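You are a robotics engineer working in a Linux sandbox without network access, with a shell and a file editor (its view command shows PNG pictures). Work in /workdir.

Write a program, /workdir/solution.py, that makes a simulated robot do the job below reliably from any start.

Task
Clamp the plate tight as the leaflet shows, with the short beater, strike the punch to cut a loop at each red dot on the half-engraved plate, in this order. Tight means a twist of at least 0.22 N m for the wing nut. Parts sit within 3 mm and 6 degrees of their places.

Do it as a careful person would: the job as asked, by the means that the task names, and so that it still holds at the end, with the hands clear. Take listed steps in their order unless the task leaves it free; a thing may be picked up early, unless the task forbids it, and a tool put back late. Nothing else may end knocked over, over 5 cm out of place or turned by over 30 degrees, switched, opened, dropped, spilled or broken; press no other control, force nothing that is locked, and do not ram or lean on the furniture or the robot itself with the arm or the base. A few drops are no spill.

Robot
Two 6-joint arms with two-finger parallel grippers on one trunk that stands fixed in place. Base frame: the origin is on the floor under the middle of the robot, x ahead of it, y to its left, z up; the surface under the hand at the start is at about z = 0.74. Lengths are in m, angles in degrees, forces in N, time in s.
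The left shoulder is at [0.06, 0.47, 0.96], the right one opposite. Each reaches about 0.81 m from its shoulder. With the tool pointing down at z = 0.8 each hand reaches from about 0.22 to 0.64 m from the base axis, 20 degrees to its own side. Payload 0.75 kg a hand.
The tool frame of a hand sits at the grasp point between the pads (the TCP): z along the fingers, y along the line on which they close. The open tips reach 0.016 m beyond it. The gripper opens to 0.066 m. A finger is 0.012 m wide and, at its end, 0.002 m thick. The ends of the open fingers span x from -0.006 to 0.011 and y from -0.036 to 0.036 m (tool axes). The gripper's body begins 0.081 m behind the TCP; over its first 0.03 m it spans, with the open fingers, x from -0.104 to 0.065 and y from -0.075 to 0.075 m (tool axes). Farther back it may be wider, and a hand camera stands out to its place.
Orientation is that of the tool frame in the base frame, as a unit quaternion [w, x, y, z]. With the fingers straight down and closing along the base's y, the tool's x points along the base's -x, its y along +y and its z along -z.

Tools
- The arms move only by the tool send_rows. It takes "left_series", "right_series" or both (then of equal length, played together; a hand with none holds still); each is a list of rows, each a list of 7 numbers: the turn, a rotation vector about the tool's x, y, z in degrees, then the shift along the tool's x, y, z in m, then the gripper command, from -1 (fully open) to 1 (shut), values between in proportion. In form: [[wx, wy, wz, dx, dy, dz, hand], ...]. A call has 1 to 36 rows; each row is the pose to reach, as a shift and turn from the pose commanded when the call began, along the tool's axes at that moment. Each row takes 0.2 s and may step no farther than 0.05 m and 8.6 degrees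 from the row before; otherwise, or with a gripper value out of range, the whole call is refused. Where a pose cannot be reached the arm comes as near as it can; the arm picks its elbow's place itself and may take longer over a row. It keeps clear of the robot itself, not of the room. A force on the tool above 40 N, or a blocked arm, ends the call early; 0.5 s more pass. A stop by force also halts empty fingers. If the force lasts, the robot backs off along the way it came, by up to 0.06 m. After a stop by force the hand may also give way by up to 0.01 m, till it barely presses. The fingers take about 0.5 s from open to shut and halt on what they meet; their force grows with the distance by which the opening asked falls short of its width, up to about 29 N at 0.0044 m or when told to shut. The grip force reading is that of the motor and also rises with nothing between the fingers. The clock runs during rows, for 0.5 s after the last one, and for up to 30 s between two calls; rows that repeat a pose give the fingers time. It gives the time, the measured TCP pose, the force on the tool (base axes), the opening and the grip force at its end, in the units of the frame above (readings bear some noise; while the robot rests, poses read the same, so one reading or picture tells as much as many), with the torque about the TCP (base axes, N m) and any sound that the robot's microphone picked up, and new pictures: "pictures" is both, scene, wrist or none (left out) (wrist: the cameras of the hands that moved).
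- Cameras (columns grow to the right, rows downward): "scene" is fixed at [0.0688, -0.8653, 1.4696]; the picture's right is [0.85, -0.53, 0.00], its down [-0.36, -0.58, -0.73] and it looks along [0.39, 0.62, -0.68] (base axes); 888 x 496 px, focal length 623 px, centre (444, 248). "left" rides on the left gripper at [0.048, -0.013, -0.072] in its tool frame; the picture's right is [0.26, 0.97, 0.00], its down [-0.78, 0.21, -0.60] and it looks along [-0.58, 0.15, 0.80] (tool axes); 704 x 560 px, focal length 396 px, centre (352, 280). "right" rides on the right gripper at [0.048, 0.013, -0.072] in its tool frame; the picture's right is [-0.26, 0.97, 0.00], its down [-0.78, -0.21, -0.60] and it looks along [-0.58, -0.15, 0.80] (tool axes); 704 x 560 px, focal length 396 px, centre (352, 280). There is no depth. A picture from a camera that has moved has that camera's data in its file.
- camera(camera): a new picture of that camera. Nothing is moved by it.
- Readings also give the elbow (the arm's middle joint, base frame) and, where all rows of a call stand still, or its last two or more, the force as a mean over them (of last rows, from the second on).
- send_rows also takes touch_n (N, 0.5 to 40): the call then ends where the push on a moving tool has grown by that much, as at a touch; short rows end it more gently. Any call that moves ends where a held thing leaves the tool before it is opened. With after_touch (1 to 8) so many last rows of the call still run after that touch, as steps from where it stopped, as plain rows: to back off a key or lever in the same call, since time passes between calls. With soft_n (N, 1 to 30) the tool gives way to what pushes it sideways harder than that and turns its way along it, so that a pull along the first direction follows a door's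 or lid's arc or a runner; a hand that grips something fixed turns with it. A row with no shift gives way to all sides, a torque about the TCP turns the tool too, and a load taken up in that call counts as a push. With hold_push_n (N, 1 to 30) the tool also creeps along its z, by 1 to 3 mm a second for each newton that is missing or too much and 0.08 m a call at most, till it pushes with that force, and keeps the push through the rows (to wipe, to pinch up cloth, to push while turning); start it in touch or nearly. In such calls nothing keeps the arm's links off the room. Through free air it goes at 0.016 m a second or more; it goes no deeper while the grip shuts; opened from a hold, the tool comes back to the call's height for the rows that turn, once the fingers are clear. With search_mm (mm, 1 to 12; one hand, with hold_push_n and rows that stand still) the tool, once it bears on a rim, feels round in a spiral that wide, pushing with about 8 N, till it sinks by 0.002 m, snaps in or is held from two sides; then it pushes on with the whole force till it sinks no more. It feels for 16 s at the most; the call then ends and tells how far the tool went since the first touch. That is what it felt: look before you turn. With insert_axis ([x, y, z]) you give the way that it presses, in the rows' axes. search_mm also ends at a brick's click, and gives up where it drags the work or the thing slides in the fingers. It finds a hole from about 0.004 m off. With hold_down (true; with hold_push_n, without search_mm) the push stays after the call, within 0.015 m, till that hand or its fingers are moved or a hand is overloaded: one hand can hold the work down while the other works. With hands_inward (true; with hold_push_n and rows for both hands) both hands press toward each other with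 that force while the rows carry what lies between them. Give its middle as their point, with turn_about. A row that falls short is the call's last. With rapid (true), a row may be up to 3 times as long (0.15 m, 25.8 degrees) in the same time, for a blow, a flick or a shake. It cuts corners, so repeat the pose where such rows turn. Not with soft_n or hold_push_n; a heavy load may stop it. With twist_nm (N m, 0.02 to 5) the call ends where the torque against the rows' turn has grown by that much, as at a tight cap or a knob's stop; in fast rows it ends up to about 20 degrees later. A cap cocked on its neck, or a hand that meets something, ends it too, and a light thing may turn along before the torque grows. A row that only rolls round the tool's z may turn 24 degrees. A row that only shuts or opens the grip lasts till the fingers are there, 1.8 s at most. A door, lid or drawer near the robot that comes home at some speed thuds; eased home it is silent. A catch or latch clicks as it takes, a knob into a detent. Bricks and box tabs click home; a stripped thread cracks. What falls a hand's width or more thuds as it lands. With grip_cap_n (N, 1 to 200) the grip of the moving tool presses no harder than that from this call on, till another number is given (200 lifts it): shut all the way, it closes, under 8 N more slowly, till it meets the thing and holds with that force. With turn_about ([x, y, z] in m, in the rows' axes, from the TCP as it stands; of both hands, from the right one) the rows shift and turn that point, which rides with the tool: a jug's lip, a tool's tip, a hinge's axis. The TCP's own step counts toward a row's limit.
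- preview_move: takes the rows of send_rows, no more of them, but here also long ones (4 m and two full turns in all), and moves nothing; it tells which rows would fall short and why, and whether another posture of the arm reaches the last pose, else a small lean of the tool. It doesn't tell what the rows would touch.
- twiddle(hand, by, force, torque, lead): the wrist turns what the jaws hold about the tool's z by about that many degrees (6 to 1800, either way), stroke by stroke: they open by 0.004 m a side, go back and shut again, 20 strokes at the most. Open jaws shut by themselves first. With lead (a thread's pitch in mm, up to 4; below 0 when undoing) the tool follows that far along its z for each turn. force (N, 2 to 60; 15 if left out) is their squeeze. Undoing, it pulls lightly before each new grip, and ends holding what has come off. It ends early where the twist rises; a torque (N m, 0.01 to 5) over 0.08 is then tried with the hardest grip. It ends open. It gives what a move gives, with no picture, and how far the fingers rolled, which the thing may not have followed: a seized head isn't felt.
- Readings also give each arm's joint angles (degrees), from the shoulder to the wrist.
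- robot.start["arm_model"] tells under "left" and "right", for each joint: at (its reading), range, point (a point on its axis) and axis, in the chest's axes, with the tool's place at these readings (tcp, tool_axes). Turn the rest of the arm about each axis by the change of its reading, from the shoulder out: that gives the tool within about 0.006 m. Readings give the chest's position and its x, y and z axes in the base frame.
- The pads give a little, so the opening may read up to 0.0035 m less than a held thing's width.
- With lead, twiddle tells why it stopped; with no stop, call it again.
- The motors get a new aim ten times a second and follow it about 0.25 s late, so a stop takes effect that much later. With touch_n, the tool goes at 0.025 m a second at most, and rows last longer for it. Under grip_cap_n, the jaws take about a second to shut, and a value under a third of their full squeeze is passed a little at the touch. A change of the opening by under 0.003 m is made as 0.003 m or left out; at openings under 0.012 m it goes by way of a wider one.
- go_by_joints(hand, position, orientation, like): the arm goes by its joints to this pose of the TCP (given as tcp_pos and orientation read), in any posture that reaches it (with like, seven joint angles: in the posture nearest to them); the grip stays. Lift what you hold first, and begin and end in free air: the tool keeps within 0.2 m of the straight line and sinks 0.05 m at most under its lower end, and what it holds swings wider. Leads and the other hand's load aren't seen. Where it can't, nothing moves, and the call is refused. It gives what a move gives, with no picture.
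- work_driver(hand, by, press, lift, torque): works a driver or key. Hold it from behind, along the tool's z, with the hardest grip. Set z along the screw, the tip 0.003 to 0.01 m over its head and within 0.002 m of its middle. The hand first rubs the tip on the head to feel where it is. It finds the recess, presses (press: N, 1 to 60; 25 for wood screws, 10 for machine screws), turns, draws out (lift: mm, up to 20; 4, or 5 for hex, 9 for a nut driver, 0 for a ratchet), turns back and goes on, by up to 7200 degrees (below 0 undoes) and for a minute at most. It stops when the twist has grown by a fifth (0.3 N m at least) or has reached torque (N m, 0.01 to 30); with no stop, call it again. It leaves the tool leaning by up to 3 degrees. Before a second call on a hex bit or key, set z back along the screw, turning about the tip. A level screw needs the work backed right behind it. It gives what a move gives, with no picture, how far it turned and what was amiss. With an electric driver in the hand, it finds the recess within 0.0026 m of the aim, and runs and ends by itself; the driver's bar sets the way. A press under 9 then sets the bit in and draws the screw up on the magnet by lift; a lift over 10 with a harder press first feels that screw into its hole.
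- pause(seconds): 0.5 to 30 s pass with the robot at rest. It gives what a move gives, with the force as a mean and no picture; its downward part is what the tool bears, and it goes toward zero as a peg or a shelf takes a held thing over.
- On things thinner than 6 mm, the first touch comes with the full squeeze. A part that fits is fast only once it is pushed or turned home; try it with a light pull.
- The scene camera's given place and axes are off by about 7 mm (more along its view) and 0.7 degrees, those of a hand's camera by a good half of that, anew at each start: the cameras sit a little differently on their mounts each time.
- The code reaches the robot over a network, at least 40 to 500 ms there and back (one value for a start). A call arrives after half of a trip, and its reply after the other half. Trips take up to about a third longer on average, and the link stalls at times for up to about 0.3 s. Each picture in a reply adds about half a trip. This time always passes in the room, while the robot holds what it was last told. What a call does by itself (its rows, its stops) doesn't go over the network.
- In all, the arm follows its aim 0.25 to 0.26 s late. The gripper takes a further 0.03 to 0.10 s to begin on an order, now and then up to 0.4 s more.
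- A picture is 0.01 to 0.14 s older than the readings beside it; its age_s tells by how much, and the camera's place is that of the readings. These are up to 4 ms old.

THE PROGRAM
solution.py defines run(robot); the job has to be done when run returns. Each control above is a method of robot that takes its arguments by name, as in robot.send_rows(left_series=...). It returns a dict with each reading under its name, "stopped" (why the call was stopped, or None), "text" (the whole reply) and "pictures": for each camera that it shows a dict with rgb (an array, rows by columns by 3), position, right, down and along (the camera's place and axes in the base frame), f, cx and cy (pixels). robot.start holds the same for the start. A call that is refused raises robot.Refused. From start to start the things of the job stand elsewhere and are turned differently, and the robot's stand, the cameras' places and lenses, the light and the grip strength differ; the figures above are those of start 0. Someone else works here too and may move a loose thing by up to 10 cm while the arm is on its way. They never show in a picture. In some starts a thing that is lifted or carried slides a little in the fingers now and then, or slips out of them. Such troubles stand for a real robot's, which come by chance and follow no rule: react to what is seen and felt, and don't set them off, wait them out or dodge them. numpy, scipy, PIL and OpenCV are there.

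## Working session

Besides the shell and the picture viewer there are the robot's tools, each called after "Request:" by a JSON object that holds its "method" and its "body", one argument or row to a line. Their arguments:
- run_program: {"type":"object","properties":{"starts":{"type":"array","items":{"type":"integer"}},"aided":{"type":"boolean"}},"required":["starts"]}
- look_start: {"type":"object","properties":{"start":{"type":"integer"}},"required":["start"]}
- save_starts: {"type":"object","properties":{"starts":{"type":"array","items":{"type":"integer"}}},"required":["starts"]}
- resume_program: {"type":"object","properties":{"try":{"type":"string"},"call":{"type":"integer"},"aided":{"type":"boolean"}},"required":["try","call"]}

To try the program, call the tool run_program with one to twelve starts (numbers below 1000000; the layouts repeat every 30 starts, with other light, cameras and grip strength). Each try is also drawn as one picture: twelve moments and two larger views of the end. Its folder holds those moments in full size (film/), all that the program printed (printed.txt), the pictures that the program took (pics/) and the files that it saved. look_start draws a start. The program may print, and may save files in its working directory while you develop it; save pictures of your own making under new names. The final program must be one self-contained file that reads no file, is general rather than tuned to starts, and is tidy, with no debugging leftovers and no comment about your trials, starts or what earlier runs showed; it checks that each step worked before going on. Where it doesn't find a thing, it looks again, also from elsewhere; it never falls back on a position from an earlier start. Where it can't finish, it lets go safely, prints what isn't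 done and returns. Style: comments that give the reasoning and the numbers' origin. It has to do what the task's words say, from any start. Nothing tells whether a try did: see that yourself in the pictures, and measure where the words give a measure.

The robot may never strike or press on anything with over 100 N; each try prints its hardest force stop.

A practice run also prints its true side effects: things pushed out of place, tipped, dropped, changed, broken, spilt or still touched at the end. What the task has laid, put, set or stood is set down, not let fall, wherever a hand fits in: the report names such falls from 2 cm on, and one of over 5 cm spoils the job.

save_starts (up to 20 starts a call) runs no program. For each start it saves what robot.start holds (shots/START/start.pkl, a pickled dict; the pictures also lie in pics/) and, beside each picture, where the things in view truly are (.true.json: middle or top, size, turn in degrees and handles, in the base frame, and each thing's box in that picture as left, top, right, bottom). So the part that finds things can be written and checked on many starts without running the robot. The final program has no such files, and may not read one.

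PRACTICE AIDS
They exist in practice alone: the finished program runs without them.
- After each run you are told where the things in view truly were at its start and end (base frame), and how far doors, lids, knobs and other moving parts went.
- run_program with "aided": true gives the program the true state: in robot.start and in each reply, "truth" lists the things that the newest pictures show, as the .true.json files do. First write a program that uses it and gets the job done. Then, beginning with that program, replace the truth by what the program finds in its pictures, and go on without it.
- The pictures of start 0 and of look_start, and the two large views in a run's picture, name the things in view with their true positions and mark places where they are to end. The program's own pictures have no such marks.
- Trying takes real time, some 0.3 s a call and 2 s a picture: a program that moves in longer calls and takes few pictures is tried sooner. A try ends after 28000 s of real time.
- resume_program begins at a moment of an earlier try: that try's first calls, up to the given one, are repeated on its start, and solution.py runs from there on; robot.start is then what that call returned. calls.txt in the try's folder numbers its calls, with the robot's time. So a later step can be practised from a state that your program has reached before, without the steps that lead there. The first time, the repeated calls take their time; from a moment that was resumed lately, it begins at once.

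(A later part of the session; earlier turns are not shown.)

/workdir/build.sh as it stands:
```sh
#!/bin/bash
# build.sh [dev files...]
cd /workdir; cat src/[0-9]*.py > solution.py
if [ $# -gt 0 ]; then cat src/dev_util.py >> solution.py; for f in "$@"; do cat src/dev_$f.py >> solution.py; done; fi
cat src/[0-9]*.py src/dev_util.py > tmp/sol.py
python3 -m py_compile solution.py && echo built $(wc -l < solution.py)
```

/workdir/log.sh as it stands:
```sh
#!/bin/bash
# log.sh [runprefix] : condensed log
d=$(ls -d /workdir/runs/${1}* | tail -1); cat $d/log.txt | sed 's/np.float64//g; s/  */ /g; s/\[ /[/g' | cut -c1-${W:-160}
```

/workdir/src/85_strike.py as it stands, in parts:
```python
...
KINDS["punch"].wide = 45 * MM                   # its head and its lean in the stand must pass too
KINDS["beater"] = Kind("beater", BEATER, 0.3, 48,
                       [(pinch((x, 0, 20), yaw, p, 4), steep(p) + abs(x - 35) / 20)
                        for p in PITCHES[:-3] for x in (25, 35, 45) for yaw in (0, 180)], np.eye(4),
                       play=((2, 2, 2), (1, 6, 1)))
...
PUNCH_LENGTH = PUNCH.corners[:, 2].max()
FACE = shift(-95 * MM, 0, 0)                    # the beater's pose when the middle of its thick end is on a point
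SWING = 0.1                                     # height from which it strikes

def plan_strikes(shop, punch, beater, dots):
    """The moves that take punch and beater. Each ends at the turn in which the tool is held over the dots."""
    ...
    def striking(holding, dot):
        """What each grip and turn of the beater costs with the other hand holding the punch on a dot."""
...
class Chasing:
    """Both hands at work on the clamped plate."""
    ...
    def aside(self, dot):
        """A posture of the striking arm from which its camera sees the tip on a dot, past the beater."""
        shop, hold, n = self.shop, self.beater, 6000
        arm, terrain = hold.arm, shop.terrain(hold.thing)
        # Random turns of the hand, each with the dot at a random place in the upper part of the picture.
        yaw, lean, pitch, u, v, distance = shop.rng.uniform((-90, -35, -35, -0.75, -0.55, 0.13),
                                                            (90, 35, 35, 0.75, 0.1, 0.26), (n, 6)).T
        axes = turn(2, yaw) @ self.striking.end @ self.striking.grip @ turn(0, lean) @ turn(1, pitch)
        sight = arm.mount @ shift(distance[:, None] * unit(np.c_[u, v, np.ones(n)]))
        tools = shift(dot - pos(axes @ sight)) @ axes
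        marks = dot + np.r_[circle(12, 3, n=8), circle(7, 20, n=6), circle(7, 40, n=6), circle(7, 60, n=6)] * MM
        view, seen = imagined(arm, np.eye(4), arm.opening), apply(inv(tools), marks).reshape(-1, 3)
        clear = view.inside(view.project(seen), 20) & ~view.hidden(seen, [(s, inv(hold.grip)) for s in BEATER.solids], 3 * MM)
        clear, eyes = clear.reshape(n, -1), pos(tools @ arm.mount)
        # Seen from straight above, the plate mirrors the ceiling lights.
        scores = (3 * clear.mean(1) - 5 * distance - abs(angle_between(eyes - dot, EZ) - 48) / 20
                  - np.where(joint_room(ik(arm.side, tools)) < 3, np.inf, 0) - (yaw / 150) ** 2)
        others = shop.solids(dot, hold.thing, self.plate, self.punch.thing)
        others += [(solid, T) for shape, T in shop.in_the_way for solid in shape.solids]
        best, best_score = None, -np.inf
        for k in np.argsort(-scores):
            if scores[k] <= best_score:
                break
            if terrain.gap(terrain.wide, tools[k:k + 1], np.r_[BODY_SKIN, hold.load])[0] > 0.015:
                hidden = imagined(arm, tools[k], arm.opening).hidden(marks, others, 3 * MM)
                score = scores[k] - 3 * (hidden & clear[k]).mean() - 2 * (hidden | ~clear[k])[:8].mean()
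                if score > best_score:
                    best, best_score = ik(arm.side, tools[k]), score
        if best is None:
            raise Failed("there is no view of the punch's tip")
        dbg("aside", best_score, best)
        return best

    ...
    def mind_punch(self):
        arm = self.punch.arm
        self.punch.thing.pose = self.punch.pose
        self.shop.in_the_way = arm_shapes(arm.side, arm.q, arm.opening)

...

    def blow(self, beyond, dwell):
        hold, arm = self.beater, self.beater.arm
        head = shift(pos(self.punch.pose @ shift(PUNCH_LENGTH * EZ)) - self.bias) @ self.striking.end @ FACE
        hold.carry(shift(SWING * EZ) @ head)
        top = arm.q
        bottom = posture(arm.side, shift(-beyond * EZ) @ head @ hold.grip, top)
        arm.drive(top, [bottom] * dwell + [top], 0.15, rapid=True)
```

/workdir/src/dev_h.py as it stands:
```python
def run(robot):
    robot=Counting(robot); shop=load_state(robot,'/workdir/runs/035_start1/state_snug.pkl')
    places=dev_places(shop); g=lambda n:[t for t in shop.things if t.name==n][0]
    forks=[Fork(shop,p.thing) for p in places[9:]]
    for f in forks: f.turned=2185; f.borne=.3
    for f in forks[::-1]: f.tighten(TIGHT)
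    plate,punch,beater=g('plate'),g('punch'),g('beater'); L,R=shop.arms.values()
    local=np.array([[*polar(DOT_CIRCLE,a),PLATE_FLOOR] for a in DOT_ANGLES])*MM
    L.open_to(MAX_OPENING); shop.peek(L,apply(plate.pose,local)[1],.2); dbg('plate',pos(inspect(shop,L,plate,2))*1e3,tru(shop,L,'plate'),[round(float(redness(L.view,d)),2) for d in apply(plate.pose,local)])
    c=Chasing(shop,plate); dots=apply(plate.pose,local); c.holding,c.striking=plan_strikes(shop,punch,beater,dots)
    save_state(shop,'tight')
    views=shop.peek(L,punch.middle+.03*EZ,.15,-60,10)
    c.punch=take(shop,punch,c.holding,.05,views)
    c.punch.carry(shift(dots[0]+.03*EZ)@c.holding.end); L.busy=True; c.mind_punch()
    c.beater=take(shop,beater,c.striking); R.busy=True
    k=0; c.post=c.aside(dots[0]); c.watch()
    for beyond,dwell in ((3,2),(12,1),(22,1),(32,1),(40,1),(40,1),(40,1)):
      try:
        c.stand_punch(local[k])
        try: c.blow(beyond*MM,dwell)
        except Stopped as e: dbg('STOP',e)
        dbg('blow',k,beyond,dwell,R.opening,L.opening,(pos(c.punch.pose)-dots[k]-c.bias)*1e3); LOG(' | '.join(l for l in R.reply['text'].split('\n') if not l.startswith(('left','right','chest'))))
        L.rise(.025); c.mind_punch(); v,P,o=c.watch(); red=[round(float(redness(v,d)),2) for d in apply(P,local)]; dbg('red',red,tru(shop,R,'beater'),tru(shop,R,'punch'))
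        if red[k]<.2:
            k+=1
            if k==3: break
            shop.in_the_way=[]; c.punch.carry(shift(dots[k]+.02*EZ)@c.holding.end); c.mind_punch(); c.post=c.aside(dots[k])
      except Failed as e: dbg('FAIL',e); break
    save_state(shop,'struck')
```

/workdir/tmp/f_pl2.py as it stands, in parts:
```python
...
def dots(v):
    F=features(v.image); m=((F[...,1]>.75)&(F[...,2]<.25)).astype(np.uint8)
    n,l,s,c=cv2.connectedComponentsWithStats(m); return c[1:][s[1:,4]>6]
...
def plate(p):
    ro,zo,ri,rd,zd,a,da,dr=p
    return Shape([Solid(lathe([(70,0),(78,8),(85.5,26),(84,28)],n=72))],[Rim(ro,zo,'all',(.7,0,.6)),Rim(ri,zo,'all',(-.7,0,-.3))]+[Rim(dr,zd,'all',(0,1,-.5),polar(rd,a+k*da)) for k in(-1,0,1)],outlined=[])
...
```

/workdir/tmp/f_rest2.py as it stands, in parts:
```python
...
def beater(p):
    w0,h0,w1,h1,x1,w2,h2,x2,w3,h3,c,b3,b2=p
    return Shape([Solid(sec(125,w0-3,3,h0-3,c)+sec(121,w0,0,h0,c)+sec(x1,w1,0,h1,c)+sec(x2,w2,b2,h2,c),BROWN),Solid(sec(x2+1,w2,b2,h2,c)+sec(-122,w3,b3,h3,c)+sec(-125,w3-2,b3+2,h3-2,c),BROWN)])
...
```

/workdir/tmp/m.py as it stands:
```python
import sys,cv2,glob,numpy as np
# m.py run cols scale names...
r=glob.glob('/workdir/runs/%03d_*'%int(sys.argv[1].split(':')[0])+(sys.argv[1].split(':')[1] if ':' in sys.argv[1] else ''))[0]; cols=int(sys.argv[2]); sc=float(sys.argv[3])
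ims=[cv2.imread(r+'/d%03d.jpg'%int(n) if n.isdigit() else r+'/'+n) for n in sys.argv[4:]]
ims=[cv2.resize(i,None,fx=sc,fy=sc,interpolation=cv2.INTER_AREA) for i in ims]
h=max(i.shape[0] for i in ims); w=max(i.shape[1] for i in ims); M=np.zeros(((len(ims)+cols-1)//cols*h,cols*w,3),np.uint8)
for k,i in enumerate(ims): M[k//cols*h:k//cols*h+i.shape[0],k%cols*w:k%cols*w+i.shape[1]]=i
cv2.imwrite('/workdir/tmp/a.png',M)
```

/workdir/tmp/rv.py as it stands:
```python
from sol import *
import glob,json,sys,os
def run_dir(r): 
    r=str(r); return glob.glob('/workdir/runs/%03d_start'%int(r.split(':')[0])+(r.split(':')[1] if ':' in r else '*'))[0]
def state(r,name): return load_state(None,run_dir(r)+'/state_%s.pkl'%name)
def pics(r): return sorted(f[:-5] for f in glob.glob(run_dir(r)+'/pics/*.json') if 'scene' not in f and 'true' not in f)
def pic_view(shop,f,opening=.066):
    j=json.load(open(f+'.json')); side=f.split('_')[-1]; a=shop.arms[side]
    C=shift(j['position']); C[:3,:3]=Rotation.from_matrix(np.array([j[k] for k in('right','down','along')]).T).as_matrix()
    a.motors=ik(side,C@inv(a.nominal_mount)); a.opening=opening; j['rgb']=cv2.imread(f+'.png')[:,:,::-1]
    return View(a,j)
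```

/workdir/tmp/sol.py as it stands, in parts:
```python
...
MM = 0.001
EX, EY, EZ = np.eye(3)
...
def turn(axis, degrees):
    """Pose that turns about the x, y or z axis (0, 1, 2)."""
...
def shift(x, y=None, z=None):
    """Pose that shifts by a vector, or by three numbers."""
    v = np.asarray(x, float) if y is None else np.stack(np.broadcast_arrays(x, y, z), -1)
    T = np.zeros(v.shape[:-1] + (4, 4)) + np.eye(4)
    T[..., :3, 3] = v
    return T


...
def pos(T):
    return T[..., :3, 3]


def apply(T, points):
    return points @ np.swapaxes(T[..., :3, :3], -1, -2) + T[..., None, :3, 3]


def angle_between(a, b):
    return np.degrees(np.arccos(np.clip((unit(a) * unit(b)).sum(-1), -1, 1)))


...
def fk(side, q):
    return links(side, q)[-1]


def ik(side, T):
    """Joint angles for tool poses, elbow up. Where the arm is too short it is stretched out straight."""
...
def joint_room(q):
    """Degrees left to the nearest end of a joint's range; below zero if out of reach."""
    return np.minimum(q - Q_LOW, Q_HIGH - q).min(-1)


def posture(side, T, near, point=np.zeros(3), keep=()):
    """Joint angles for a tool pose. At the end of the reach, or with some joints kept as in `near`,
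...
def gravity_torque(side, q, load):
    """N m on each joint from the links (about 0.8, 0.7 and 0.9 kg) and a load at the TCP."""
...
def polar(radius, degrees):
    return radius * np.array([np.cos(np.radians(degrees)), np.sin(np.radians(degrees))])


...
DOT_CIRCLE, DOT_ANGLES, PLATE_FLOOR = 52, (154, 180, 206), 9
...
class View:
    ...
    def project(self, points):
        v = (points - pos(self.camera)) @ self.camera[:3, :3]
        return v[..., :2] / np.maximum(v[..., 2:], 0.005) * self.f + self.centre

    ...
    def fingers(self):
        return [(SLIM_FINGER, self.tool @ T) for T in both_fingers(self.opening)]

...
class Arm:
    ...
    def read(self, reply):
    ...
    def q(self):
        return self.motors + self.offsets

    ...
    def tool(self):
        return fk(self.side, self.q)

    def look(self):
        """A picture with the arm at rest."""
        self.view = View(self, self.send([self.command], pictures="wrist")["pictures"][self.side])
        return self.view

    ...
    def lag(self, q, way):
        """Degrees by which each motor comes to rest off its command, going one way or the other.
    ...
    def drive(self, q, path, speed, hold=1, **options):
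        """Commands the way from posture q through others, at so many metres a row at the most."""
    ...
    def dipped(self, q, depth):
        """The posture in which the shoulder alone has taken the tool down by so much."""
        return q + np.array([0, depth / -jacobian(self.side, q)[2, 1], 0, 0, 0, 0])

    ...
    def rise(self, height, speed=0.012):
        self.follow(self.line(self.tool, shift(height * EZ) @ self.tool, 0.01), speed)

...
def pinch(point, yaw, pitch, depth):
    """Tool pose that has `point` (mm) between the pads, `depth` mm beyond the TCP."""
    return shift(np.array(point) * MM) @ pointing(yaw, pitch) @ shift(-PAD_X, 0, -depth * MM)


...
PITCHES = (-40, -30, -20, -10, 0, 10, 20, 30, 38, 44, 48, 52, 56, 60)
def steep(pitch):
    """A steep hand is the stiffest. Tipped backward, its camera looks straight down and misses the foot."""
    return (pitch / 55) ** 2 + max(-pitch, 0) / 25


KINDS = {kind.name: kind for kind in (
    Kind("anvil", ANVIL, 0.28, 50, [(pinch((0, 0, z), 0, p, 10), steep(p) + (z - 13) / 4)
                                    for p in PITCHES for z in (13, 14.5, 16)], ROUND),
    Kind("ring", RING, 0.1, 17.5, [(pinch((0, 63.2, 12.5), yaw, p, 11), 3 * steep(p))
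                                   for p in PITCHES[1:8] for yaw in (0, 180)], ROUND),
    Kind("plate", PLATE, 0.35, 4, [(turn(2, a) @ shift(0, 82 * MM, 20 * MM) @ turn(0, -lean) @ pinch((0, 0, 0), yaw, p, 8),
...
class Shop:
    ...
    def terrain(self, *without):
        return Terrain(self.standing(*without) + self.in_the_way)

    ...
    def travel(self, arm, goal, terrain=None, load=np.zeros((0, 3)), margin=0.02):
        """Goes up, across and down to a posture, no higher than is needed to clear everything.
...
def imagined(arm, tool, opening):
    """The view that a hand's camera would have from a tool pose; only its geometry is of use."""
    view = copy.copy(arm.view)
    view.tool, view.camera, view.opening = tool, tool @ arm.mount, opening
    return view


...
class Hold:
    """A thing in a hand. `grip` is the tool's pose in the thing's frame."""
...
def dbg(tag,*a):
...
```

View /workdir/tmp/a.png

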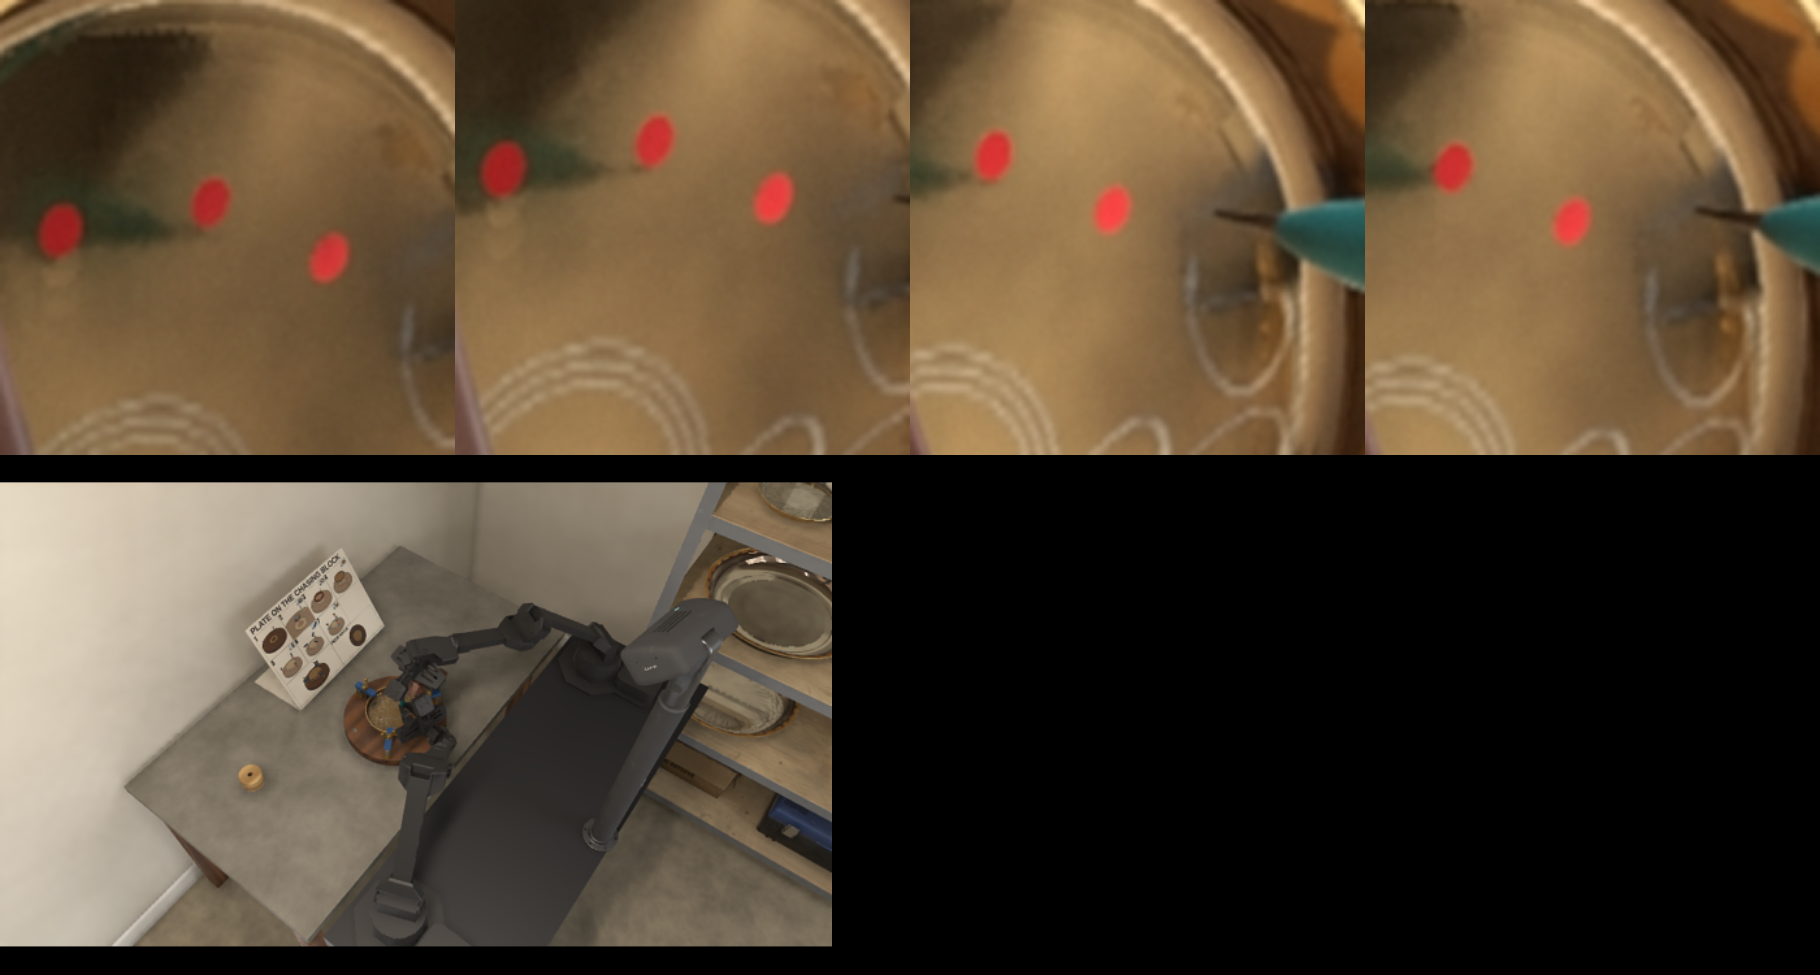

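```bash
cd /workdir
python3 - <<'E'
s=open('src/85_strike.py').read()
s=s.replace('''[(pinch((x, 0, 20), yaw, p, 4), steep(p) + abs(x - 35) / 20)
                        for p in PITCHES[:-3] for x in (25, 35, 45) for yaw in (0, 180)]''','''[(pinch((x, 0, 19), yaw, p, 4), steep(p) + abs(x - 16) / 12)
                        for p in PITCHES[:-3] for x in (10, 16, 22) for yaw in (0, 180)]''').replace('0.3, 48,','0.3, 46,')
s=s.replace('''FACE = shift(-95 * MM, 0, 0)                    # the beater's pose when the middle of its thick end is on a point
''','''FACE = turn(1, 90) @ shift(-125 * MM, 0, -21 * MM)      # the beater as it stands on its thick end
''')
s=s.replace('''        yaw, lean, pitch, u, v, distance = shop.rng.uniform((-90, -35, -35, -0.75, -0.55, 0.13),
                                                            (90, 35, 35, 0.75, 0.1, 0.26), (n, 6)).T
        axes = turn(2, yaw) @ self.striking.end @ self.striking.grip @ turn(0, lean) @ turn(1, pitch)
''','''        yaw, lean, pitch, u, v, distance = shop.rng.uniform((-70, -35, -90, -0.75, -0.55, 0.13),
                                                            (70, 35, 90, 0.75, 0.1, 0.26), (n, 6)).T
        axes = turn(2, yaw) @ self.striking.end @ FACE @ self.striking.grip @ turn(0, lean) @ turn(1, pitch)
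''').replace("self.beater, 6000","self.beater, 12000").replace("- (yaw / 150) ** 2)","- (yaw ** 2 + pitch ** 2) / 150 ** 2)")
a=s.index("    def blow(")
s=s[:a]+'''    def blow(self, swing, beyond, dwell):
        hold, arm = self.beater, self.beater.arm
        head = shift(pos(self.punch.pose @ shift(PUNCH_LENGTH * EZ)) - self.bias) @ self.striking.end @ FACE
        touch = posture(arm.side, head @ hold.grip, arm.q)
        top = arm.dipped(touch, -swing)
        if abs(arm.q - top).max() > 3:
            self.shop.travel(arm, top, self.shop.terrain(hold.thing), hold.load)
        arm.drive(top, [arm.dipped(touch, beyond)] * dwell + [top], 0.15, rapid=True)
'''
open('src/85_strike.py','w').write(s)
s=open('src/dev_h.py').read()
s=s.replace("for beyond,dwell in ((3,2),(12,1),(22,1),(32,1),(40,1),(40,1),(40,1)):","for swing,beyond,dwell,n in ((.1,10,2,1),(.1,25,1,1),(.1,35,1,1),(.09,45,1,1),(.09,45,1,4),(.11,25,2,1),(.2,40,1,1),(.2,55,1,1)):")
s=s.replace("""        try: c.blow(beyond*MM,dwell)
        except Stopped as e: dbg('STOP',e)
""","""        for i in range(n):
            try: c.blow(swing,beyond*MM,dwell)
            except Stopped as e: dbg('STOP',e); R.rise(.05)
        v=L.look(); dbg('after',v)
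""")
open('src/dev_h.py','w').write(s)
E
./build.sh h; cd tmp; cat p4.py; cat > z7.py <<'E'
from rv import *
import time
shop=state(39,'tight'); g=lambda n:[t for t in shop.things if t.name==n][0]
L,R=shop.arms.values(); plate=g('plate'); local=np.array([[*polar(DOT_CIRCLE,a),PLATE_FLOOR] for a in DOT_ANGLES])*MM; dots=apply(plate.pose,local)
t=time.time(); c=Chasing(shop,plate); c.holding,c.striking=plan_strikes(shop,g('punch'),g('beater'),dots); print(time.time()-t)
for m,F in ((c.holding,np.eye(4)),(c.striking,shift(.12*EZ)@FACE)):
    T=shift(dots[0])@m.end@F@m.grip; print(m.cost,pos(m.grip),T[:3,2],T[:3,0],ik(m.side,T),ik(m.side,m.start@m.grip))
c.punch=L.hold=Hold(shop,L,g('punch'),KINDS['punch'],c.holding.grip); c.beater=R.hold=Hold(shop,R,g('beater'),KINDS['beater'],c.striking.grip); L.opening=.011; R.opening=.047
for k in range(3):
    L.motors=ik('left',shift(dots[k])@c.holding.end@c.holding.grip)-L.offsets; c.mind_punch()
    t=time.time(); q=c.aside(dots[k]); print(time.time()-t,q)
    v=imagined(R,fk('right',q),.05); print(v.project(dots[k][None]),angle_between(pos(v.camera)-dots[k],EZ),np.linalg.norm(pos(v.camera)-dots[k]),pos(v.camera)-dots[k],angle_between(v.tool[:3,2],-EZ))
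E
python3 z7.py; tail -3 log.txt
```

```text
built 2354
from sol import *
import sys,time
L=pickle.load(open('layouts.pkl','rb'))
SH={n:s for n,s in NAMES.values()}
def finished(k):
    B=L[k]['block']; P=L[k]['parts']; shop=Shop.__new__(Shop); shop.in_the_way=[]
    shop.calibration=SimpleNamespace(block=B); shop.arms={s:SimpleNamespace(side=s) for s in SIDES}
    shop.things=[Thing(m,SH[m],U) for m,U in P if m in('stand','punch','beater','leaflet')]
    for pl in leaflet_places(): shop.things.append(Thing(pl.name,SH[pl.name],B@pl.pose@shift(0,0,-.008*(pl.name=='nut'))))
    return shop
if __name__=='__main__':
  for k in map(int,sys.argv[1:]):
    shop=finished(k); B=shop.block; t0=time.time()
    g=lambda n:[t for t in shop.things if t.name==n][0]
    dots=apply(B,np.array([[*polar(52,a),21] for a in DOT_ANGLES])*MM)
    try: a,b=plan_strikes(shop,g('punch'),g('beater'),dots)
    except Failed as e: print(k,e); continue
    Ta=shift(dots[1])@a.end@a.grip; Tb=shift(dots[1]+PUNCH_LENGTH*EZ)@b.end@FACE@b.grip
    print(k,'%.1fs'%(time.time()-t0),a.side[0],'c%.1f'%a.cost,'t%d y%d z%d'%(angle_between(Ta[:3,2],-EZ),heading(Ta[:3,2]),a.grip[2,3]*1e3),ik(a.side,Ta).astype(int),ik(a.side,a.start@a.grip).astype(int),'| c%.1f t%d y%d'%(b.cost,angle_between(Tb[:3,2],-EZ),heading(b.end[:3,0])),ik(b.side,Tb).astype(int),'f%d'%[Fork(shop,t) for t in shop.things if t.name=='nut'][0].lift.__mul__(1e3))
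2.9053666591644287
1.1165465992572903 [-0.    0.    0.06] [ 0.93 -0.25 -0.28] [-0.27  0.07 -0.96] [ -68.19   41.6    99.28  109.53   54.75 -141.79] [ -22.54   50.99   91.25  111.06   54.84 -143.59]
0.04082088705286442 [0.02 0.   0.02] [ 0.  1. -0.] [0. 0. 1.] [ 39.04  30.7   93.53 114.53  58.62  48.77] [  0.9   31.31 106.39   0.46  42.68  -6.2 ]
1.7692880630493164 [ 32.21  26.78  98.22  48.17  29.5  107.55]
[[108.2 117.8]] 45.50871122411708 0.2385498510035331 [ 0.07 -0.15  0.17] 39.806588436498004
1.6177287101745605 [ 53.23  14.87 126.03 -98.91  18.62 -61.36]
[[103.91 157.61]] 47.56250788293106 0.224522280858723 [-0.04 -0.16  0.15] 45.23576325851789
1.8062984943389893 [25.34 32.72 91.01 62.37 43.61 81.99]
[[154.15 190.32]] 43.14035069332737 0.23214149330208952 [ 0.1  -0.12  0.17] 48.07733932783444
[857 1750s] aside 0.5303 [ 32.21  26.78  98.22  48.17  29.5  107.55]
[857 1750s] aside 0.6842 [ 53.23  14.87 126.03 -98.91  18.62 -61.36]
[857 1750s] aside 0.7004 [25.34 32.72 91.01 62.37 43.61 81.99]
```

```bash
cd /workdir; python3 - <<'E'
s=open('src/85_strike.py').read()
s=s.replace('''        scores = (3 * clear.mean(1) - 5 * distance - abs(angle_between(eyes - dot, EZ) - 48) / 20
                  - np.where(joint_room(ik(arm.side, tools)) < 3, np.inf, 0) - (yaw ** 2 + pitch ** 2) / 150 ** 2)
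''','''        q = ik(arm.side, tools)
        far = abs(q - ik(arm.side, shift(dot + PUNCH_LENGTH * EZ) @ self.striking.end @ FACE @ hold.grip)).max(1)
        scores = (3 * clear.mean(1) - 5 * distance - abs(angle_between(eyes - dot, EZ) - 50) / 25
                  - np.where(joint_room(q) < 3, np.inf, 0) - (far / 90) ** 2)
''').replace("best, best_score = ik(arm.side, tools[k]), score","best, best_score = q[k], score")
open('src/85_strike.py','w').write(s)
E
./build.sh h; cd tmp; python3 z7.py | tail -6; tail -3 log.txt
```

```text
built 2356
1.9094748497009277 [ 27.73  21.94 117.24  78.67  57.63  48.33]
[[534.82  66.5 ]] 48.45529690053795 0.25556605362809826 [-0.05 -0.19  0.17] 59.09526307506069
1.6131904125213623 [23.4  36.17 85.1  55.24 48.68 84.46]
[[ 96.18 102.78]] 50.67906557148983 0.252723975826031 [ 0.12 -0.15  0.16] 44.867247978149386
1.4397597312927246 [22.27 36.06 90.32 66.09 45.67 75.06]
[[103.02 154.67]] 50.680152725044714 0.23457027083508164 [ 0.11 -0.14  0.15] 49.61377294094264
[857 1750s] aside 0.1171 [ 27.73  21.94 117.24  78.67  57.63  48.33]
[857 1750s] aside 0.2395 [23.4  36.17 85.1  55.24 48.68 84.46]
[857 1750s] aside 0.4933 [22.27 36.06 90.32 66.09 45.67 75.06]
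```

Request:
{"method": "resume_program", "body": {
  "try": "runs/035_start1",
  "call": 786,
  "aided": true
}}

```text
start 1: the program ran to its end; ended at 2056 s after 233 calls; force stops 1, the hardest at 40 N; side effects: chase punch is still touched; picture: runs/040_start1/film.png
truly, at the start (base frame, m): round anvil middle [0.417, 0.453, 0.749], turned -31.0 degrees; leather ring middle [0.619, 0.245, 0.749], turned -95.0 degrees; half-engraved plate middle [0.355, 0.283, 0.754], turned -86.0 degrees; heel post middle [0.444, -0.333, 0.76], turned -159.0 degrees; clamp strap middle [0.611, -0.185, 0.746], turned 166.0 degrees; heel post middle [0.489, -0.391, 0.76], turned -163.0 degrees; clamp strap middle [0.596, -0.394, 0.746], turned 93.0 degrees; heel post middle [0.45, -0.209, 0.76], turned 127.0 degrees; clamp strap middle [0.377, -0.21, 0.746], turned 131.0 degrees; wing nut middle [0.305, -0.162, 0.747], turned 159.0 degrees; wing nut middle [0.539, -0.281, 0.747], turned -21.0 degrees; wing nut middle [0.303, -0.249, 0.747], turned -102.0 degrees; short beater middle [0.439, -0.469, 0.762], turned 7.0 degrees
truly, at the end (base frame, m): half-engraved plate middle [0.454, -0.011, 0.796], turned -92.0 degrees; heel post middle [0.59, -0.01, 0.79], turned -93.0 degrees; clamp strap middle [0.401, -0.104, 0.816], turned -121.0 degrees; heel post middle [0.388, 0.107, 0.79], turned -93.0 degrees; clamp strap middle [0.4, 0.084, 0.816], turned 121.0 degrees; clamp strap middle [0.563, -0.01, 0.816], turned 1.0 degrees; wing nut middle [0.401, -0.103, 0.835], turned 133.0 degrees; wing nut middle [0.563, -0.01, 0.835], turned 113.0 degrees; wing nut middle [0.401, 0.083, 0.835], turned 55.0 degrees; short beater middle [0.51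, -0.089, 0.886], turned -103.0 degrees; teal punch middle [0.414, 0.007, 0.872], turned -148.0 degrees; leaflet middle [0.81, -0.075, 0.873], turned -88.0 degrees
```

```bash
cd /workdir; W=240 ./log.sh 040 | sed -n '/STATE tight/,$p' | grep -v -e line_up -e time_s
```

```text
[858 1745s] STATE tight at call 858
[862 1761s] take punch m0.78/201 [-1.3 1.4 -1.7] #95
[866 1772s] at [-0.2 -0.64 0.71] [1.73 -0.95 6.85]
[867 1774s] width 0.0106
[871 1786s] take beater m0.93/133 [-1.5 -1.1 1.6] #96
[878 1798s] at [1.12 0.05 -0.15] [-0.93 1.95 -1.07]
[879 1800s] width 0.0467
[880 1802s] aside 0.1922 [28.37 34.95 89.64 74.61 37.72 77.6 ]
[882 1813s] watch m0.83/90 m0.72/83 [-0.29 -0.16 0.36] [-0.15 -0.15 2.81 -1.68 0.28 0.42] #97
[883 1815s] punch m0.72/107 [-3.34 0.84 -7.78 1.07 -0.61 -0.47] #98
[888 1825s] watch m0.82/90 m0.58/83 [-0.19 -0.3 0.37] [-0.15 -0.15 2.89 -1.75 0.36 0.43] #99
[888 1825s] tip m0.68/59 [2.94 3.02 0. ] 0.6779 [1.57 -0.87 2.74] [0.8 -0.9 2.3] [0. 0. 0.] #100
[890 1827s] punch m0.73/107 [-2.89 0.68 -7.26 0.91 -0.52 -0.45] #101
[895 1836s] watch m0.85/91 m0.65/85 [-0.13 -0.38 0.44] [-0.24 -0.18 2.9 -1.77 0.4 0.43] #102
[895 1836s] tip m0.65/62 [2.32 0.22 0. ] 0.8207 [3.4 0.58 1.52] [-1.7 8.6 2.9] [-1.37 -3.89 2.74] #103
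[897 1839s] punch m0.71/106 [-3.37 0.4 -8.06 0.71 -0.83 -0.42] #104
[902 1847s] watch m0.82/91 m0.64/85 [-0.2 -0.14 0.29] [-0.29 -0.17 2.91 -1.76 0.43 0.41] #105
[902 1847s] tip m0.64/64 [0.67 1.54 0. ] 1.197 [0.57 0.15 0.36] [-0.9 0.9 2.6] [-0.29 -3.53 4.26] #106
[904 1850s] punch m0.72/108 [-2.94 0.3 -7.55 0.59 -0.73 -0.4 ] #107
[908 1856s] watch m0.82/91 m0.58/85 [-0.44 0.01 0.4 ] [-0.15 -0.19 3. -1.79 0.54 0.42] #108
[908 1856s] tip m0.62/61 [-0.86 -0.09 0. ] 0.3714 [0.89 -1.28 -0.23] [-2.5 7.2 2. ] [-0.39 -4.92 4.61] #109
[910 1862s] STOP stopped in row 4 (right hand): the force on the tool passed its limit at 40 N (the readings are from after the stop); the commanded pose is now the measured one
[912 1865s] after #110
[912 1865s] blow 0 10 2 0.0467 0.0106 [-1.79 0.15 -5.41]
[915 1872s] watch m0.87/91 m0.70/83 [-0.41 -0.49 0.41] [-0.56 -0.24 2.82 -1.82 0.44 0.49] #111
[915 1872s] red [0.77, 0.88, 0.01] [54.2 -78.5 126.7] y-104.0 t54 [-48.3 15. 108.7] y-143.0 t0
[916 1874s] punch m0.83/109 [-1.74 0.21 -6.94 0.34 0.03 -0.35] #112
[920 1881s] watch m0.81/88 m0.64/86 [-0.18 -0.18 0.26] [-0.89 -0.27 2.75 -1.88 0.37 0.43] #113
[920 1881s] tip m0.66/58 [-0.73 0.41 0. ] 0.1255 [0. 0.94 -0.53] [-1. 3.7 2.2] [1.37 -6.11 4.38] #114
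[923 1889s] after #115
[923 1889s] blow 0 25 1 0.0456 0.0106 [-1.29 1.5 -4.35]
[926 1896s] watch m0.79/97 m0.68/85 [-0.23 -0.4 0.56] [2.24 -0.68 1.97 -1.55 1.37 0.59] #116
[926 1896s] red [0.77, 0.73, 0.01] [52.2 -83.5 123.7] y-104.0 t56 [-49.3 17. 106.7] y-143.0 t1
[927 1897s] punch m0.86/109 [-1.42 0.56 -7.17 0.46 0.4 -0.45] #117
[935 1910s] watch m0.81/97 m0.61/84 [-0.27 -0.2 0.22] [3.02 -0.51 2.33 -1.35 1.77 0.56] #118
[935 1910s] tip m0.69/59 [0.08 -0.98 0. ] 0.3171 [-0.3 -0.99 0.82] [-2.9 6.4 3.2] [2.11 -5.58 3.85] #119
[938 1917s] after #120
[938 1917s] blow 0 35 1 0.0456 0.0106 [0.73 -0.38 -4.09]
[941 1925s] watch m0.82/99 m0.69/84 [-0.16 -0.66 0.38] [3.42 -0.41 2.49 -1.19 2.05 0.65] #121
[941 1925s] red [0.76, 0.81, 0.02] [54.2 -83.5 122.7] y-104.0 t56 [-48.3 16. 107.7] y-143.0 t1
[942 1926s] punch m0.84/106 [-1.64 0.51 -8.17 0.47 0.44 -0.43] #122
[950 1939s] watch m0.84/99 m0.62/86 [-0.41 0.04 0.49] [4.05 -0.33 2.72 -1.16 2.36 0.66] #123
[950 1939s] tip m0.68/63 [0.89 -0.48 0. ] 0.366 [1.67 -1.22 2.36] [-1.8 5.9 2.1] [1.73 -5.59 4.66] #124
[953 1946s] after #125
[953 1946s] blow 0 45 1 0.0456 0.0106 [-0.29 0.08 -5.63]
[956 1954s] watch m0.88/98 m0.67/86 [-0.41 -0.14 0.26] [4.03 -0.4 2.56 -1.17 1.8 0.93] #126
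[956 1954s] red [0.74, 0.91, 0.01] [53.2 -84.5 123.7] y-104.0 t55 [-48.3 16. 106.7] y-143.0 t1
[957 1955s] punch m0.78/108 [-2.29 0.35 -8.84 0.44 0.04 -0.4 ] #127
[962 1963s] watch m0.86/99 m0.60/85 [-0.16 -0.42 0.46] [4.45 -0.41 2.71 -1.27 2.01 0.94] #128
[962 1963s] tip m0.74/65 [1.8 1.37 0. ] 0.8623 [0.68 0.05 1.12] [-2.4 6.5 3. ] [2.5 -6.33 7.02] #129
[964 1966s] punch m0.77/106 [-2.27 0.35 -8.95 0.45 0.07 -0.41] #130
[968 1972s] watch m0.87/99 m0.62/85 [-0.22 -0.66 0.36] [4.93 -0.4 2.87 -1.34 2.22 0.92] #131
[968 1972s] tip m0.70/67 [-0.86 0.08 0. ] 0.4259 [-1. 1.04 -1.23] [-0.2 -2. 1.9] [1.38 -7.65 8.13] #132
[974 1985s] after #133
[974 1985s] blow 0 45 1 0.046 0.011 [-1.98 2.25 -5.89]
[977 1992s] watch m0.83/94 m0.67/85 [-0.22 -0.09 0.35] [4.33 -0.6 2.78 -1.44 0.49 1.74] #134
[977 1992s] red [0.75, 0.88, 0.0] [53.2 -81.5 124.7] y-102.0 t53 [-49.3 18. 105.7] y-145.0 t0
[978 1993s] punch m0.79/105 [-2.7 0.04 -10.78 0.28 0.07 -0.35] #135
[982 2000s] watch m0.78/93 m0.61/84 [-0.22 -0.18 0.37] [4.14 -0.69 2.74 -1.57 0.45 1.78] #136
[982 2000s] tip m0.74/68 [-1.38 0.9 0. ] 0.7205 [-0.7 0.68 0.67] [-3.1 7.4 3.3] [1.24 -6.69 6.9 ] #137
[984 2003s] punch m0.75/106 [-2.54 -0.01 -10.56 0.19 0.1 -0.34] #138
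[990 2012s] watch m0.84/92 m0.65/86 [-0.18 0.02 0.24] [4.58 -0.65 2.83 -1.58 0.35 1.77] #139
[990 2012s] tip m0.78/72 [-1.04 1.79 0. ] 0.6018 [-1.13 1.23 0.17] [1. -1.8 1.4] [1.93 -6.91 7.57] #140
[992 2015s] punch m0.77/105 [-2.42 -0.01 -10.32 0.16 0.13 -0.34] #141
[998 2024s] watch m0.85/93 m0.56/85 [-0.28 -0.18 0.23] [4.8 -0.67 2.92 -1.67 0.44 1.78] #142
[998 2024s] tip m0.73/74 [-0.84 1.11 0. ] 0.2896 [0.17 0.56 1.37] [-3.4 7.8 2.3] [1.83 -7.47 7.73] #143
[1000 2026s] punch m0.79/104 [-2.3 0.03 -10.11 0.19 0.17 -0.37] #144
[1004 2033s] watch m0.82/93 m0.58/86 [-0.1 -0.32 0.28] [4.92 -0.68 2.94 -1.76 0.53 1.75] #145
[1004 2033s] tip m0.71/79 [0.79 -1.79 0. ] 0.959 [1.13 -1.94 2.37] [-2.5 3.6 3.2] [2.84 -8.02 9.1 ] #146
[1006 2035s] punch m0.75/104 [-2.28 0.03 -10.1 0.17 0.18 -0.38] #147
[1011 2043s] watch m0.80/93 m0.59/86 [0.22 -0.52 0.35] [5.09 -0.72 3.06 -1.85 0.53 1.79] #148
[1011 2043s] tip m0.76/76 [-0.52 2.56 0. ] 0.944 [-0.4 1.71 -1.4 ] [0.2 0.3 2. ] [3.19 -8.18 11.47] #149
[1013 2046s] punch m0.89/108 [2.59 -0.2 -11.06 0.06 -3.82 -0.45] #150
[1018 2054s] watch m0.82/93 m0.59/87 [-0.07 -0.62 0.47] [5.14 -0.76 3.09 -1.97 0.62 1.76] #151
[1018 2054s] tip m0.62/76 [-1.23 -1.89 0. ] 1.239 [0.21 -0.39 -0.59] [-3.1 7.4 1. ] [3.31 -9.03 10.07] #152
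[1019 2056s] FAIL the punch does not come to stand on its dot
[1019 2056s] STATE struck at call 1019
```

```bash
cd /workdir; python3 tmp/m.py 40 3 0.8 109 110 111 134 133 152
```

```text
(no output)
```

View /workdir/tmp/a.png

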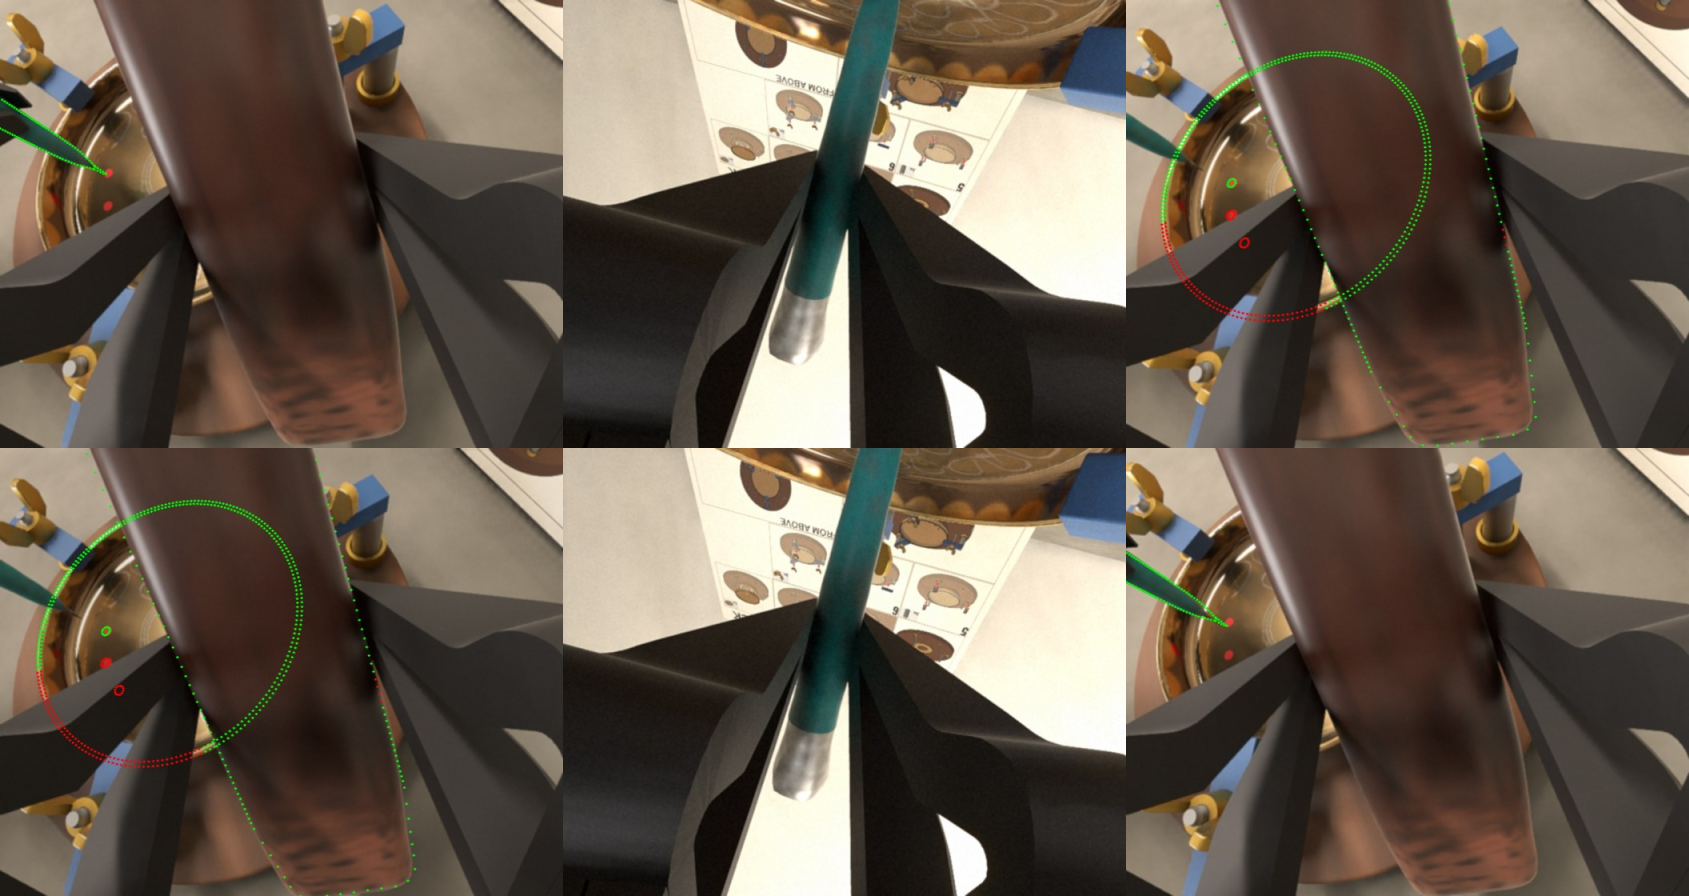

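```bash
cd /workdir/tmp; python3 - <<'E'
from rv import *
for r,n in ((31,'p9'),(35,'snug'),(38,'tight'),(39,'tight'),(40,'tight'),(40,'struck')):
    s=state(r,n)
    for a in s.arms.values(): print(r,n,a.side,a.learned[0],a.learned[1])
a=s.arms['left']; print(a.q,a.command_q+a.offsets,gravity_torque('left',a.q,.1),a.lag(a.q,np.ones(6)),a.lag(a.q,-np.ones(6)))
E
for r in 031 034; do ../log.sh $r | grep -e ' at ' -e 'plan' -e seat | cut -c1-100; done
```

```text
31 p9 left [ 0.    0.06 -0.06  0.01  0.04 -0.1 ] [0.   0.24 0.08 0.05 0.14 0.08]
31 p9 right [-0.05  0.11 -0.17  0.05 -0.16 -0.05] [ 0.    0.33 -0.01  0.05  0.02  0.14]
35 snug left [ 0.    0.07 -0.06  0.05  0.14 -0.1 ] [0.   0.26 0.04 0.05 0.14 0.08]
35 snug right [-0.05 -0.05 -0.25  0.08  0.05 -0.22] [0.   0.16 0.06 0.16 0.08 0.24]
38 tight left [ 0.    0.07 -0.06  0.05  0.31 -0.1 ] [ 0.    0.43 -0.13  0.05  0.14  0.08]
38 tight right [-0.05 -0.4  -0.25  0.05  0.   -0.18] [ 0.   -0.01 -0.07  0.16  0.08  0.24]
39 tight left [ 0.    0.07 -0.06  0.03  0.24 -0.1 ] [ 0.    0.26 -0.03  0.05  0.14  0.08]
39 tight right [-0.05 -0.75 -0.25 -0.02 -0.05 -0.22] [ 0.   -0.01 -0.21  0.16  0.08  0.24]
40 tight left [ 0.    0.07 -0.06  0.02 -0.08 -0.1 ] [0.   0.08 0.22 0.05 0.14 0.08]
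40 tight right [-0.05 -0.34 -0.25  0.53  0.18 -0.4 ] [ 0.   -0.01 -0.41  0.16  0.08  0.24]
40 struck left [ 0.06 -0.8  -0.06  0.32 -0.   -0.29] [-0.   -0.8   0.57  0.57  0.07 -0.08]
40 struck right [-0.05 -0.27 -0.25  0.8  -0.09 -0.73] [ 0.   -0.06 -0.23  0.29  0.23  0.24]
[ -67.22   37.28   96.12  100.64   49.09 -130.58] [ -67.41   35.66   96.16  100.22   49.27 -130.4 ] [ 0.    8.66  3.51 -0.49 -0.55 -0.  ] [-0.07 -0.46 -0.21 -0.07 -0.38 -0.39] [0.15 1.88 1.09 0.48 0.07 0.02]
[83 221s] plan plate left True 0.3023 0.3023 0 11 12
[87 232s] at [-0.01 -0.22 0.08] [1.73 -0.4 -1.11]
[99 254s] seat 2.18 [-7.4 7. 7.2]
[105 265s] STATE p2 at call 105
[105 265s] plan post right True 3.715 3.715 0 44 44
[110 285s] at [0.19 -0.27 0. ] [1.33 0.28 1.04]
[137 331s] seat 1.271 [-8.9 -10.4 5.3]
[141 337s] STATE p3 at call 141
[141 337s] plan post right True 2.737 2.737 7 44 44
[147 363s] at [0.42 -0.65 -0.06] [1.31 -0.03 1. ]
[162 391s] seat 0.4009 [-2. -1.1 3.3]
[166 397s] STATE p4 at call 166
[166 397s] plan post right True 0.04356 0.04356 0 0 0
[171 419s] at [-0.08 -0.47 0.31] [0.63 -0.07 0.49]
[184 444s] seat -2.113 [0.9 0.5 2.4]
[188 450s] plan post right True 0.04385 0.04385 0 0 0
[192 462s] at [0.33 -0.22 -0.11] [0.39 -0.14 -0.09]
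[214 496s] seat -2.764 [-2.3 -2.1 1.9]
[218 502s] STATE p5 at call 218
[218 502s] plan strap right True 2.634 2.634 0 43 44
[223 516s] at [0.19 -0.43 0.2 ] [1.2 1.54 0.37]
[248 568s] seat -0.07966 [-5.4 -6.8 4.3]
[252 574s] STATE p6 at call 252
[252 574s] plan strap right False 2.133 5.426 112 9 10
[258 599s] at [-0.02 0.22 -0.31] [-1.09 -0.01 -0.76]
[268 626s] plan strap left True 0.7907 0.7907 0 10 10
[274 646s] at [-0.13 0.56 -0.39] [-0.27 0.93 0.48]
[295 687s] seat -0.3556 [-1.4 0.1 6. ]
[299 694s] STATE p7 at call 299
[299 694s] plan strap right True 1.327 1.327 0 19 20
[306 714s] at [0.42 0.08 -0.34] [-0.2 -1.09 2.02]
[329 753s] seat 0.08276 [0.4 1.2 5.3]
[333 759s] STATE p8 at call 333
[333 759s] plan nut right True 2.376 2.376 0 45 65
[337 772s] at [-0.33 -0.37 0.05] [0.72 1.21 0.63]
[356 813s] seat 0.6116 [-9.7 -6.5 6.1]
[360 819s] STATE p9 at call 360
[360 819s] plan nut right True 2.356 2.356 0 34 75
[373 865s] at [3.43 0.42 3.56] [2.76 17.52 80.47]
[377 876s] plan nut right True 2.358 2.358 0 34 75
[389 923s] at [3.29 1.37 8.29] [-0.89 26.54 77.2 ]
[393 934s] plan nut right True 2.359 2.359 0 34 75
[405 984s] at [1.08 2.12 11.44] [-1.91 28.26 77.06]
[409 995s] plan nut right True 2.358 2.358 0 35 75
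[421 1046s] at [1.1 2.91 13.37] [-3.81 32.42 74.54]
[425 1057s] plan nut right True 2.356 2.356 0 35 75
[437 1109s] at [0.23 2.65 13.53] [-3.3 29.9 75.27]
[441 1120s] plan nut right True 2.358 2.358 0 34 75
[453 1172s] at [0.11 2.92 13.48] [-3.83 29.17 73.58]
[457 1183s] plan nut right True 2.358 2.358 0 34 75
[469 1236s] at [0.6 2.61 13.43] [-2.79 31.39 75.66]
[473 1247s] plan nut right True 2.359 2.359 0 34 75
[485 1300s] at [0.21 2.58 13.69] [-2.43 30.59 75.51]
[489 1312s] plan nut right True 2.356 2.356 0 34 75
[501 1364s] at [-0.98 2.89 15.89] [-3. 31.93 73.12]
[505 1375s] plan nut right True 2.359 2.359 0 34 75
[517 1428s] at [-0.87 2.79 15.97] [-3.15 32.81 74.11]
[521 1439s] plan nut right True 2.36 2.36 0 34 75
[533 1491s] at [-0.42 2.64 15.91] [-2.83 33.28 74.7 ]
[537 1502s] plan nut right True 2.359 2.359 0 34 75
[549 1561s] at [-0.67 2.81 15.91] [-3.13 32.99 74.11]
[553 1572s] plan nut right True 2.359 2.359 0 34 75
[565 1626s] at [-0.51 2.58 15.93] [-3.02 33.19 74.88]
[569 1637s] plan nut right True 2.358 2.358 0 34 75
[581 1690s] at [-1. 2.66 15.84] [-2.99 31.9 74.06]
[360 819s] plan nut right True 2.551 2.551 0 34 75
[365 838s] at [0.46 -0.14 -0.18] [1.01 0.51 1.94]
[391 883s] seat 0.9696 [-8.1 -15.7 7.6]
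[395 889s] STATE p10 at call 395
[395 889s] plan nut right True 4.973 4.973 56 4 104
[400 908s] at [0.03 -0.03 -0.28] [-1.13 -0.54 -0.2 ]
[419 944s] seat -0.4945 [-3.7 -0.7 7.7]
[423 949s] STATE p11 at call 423
```

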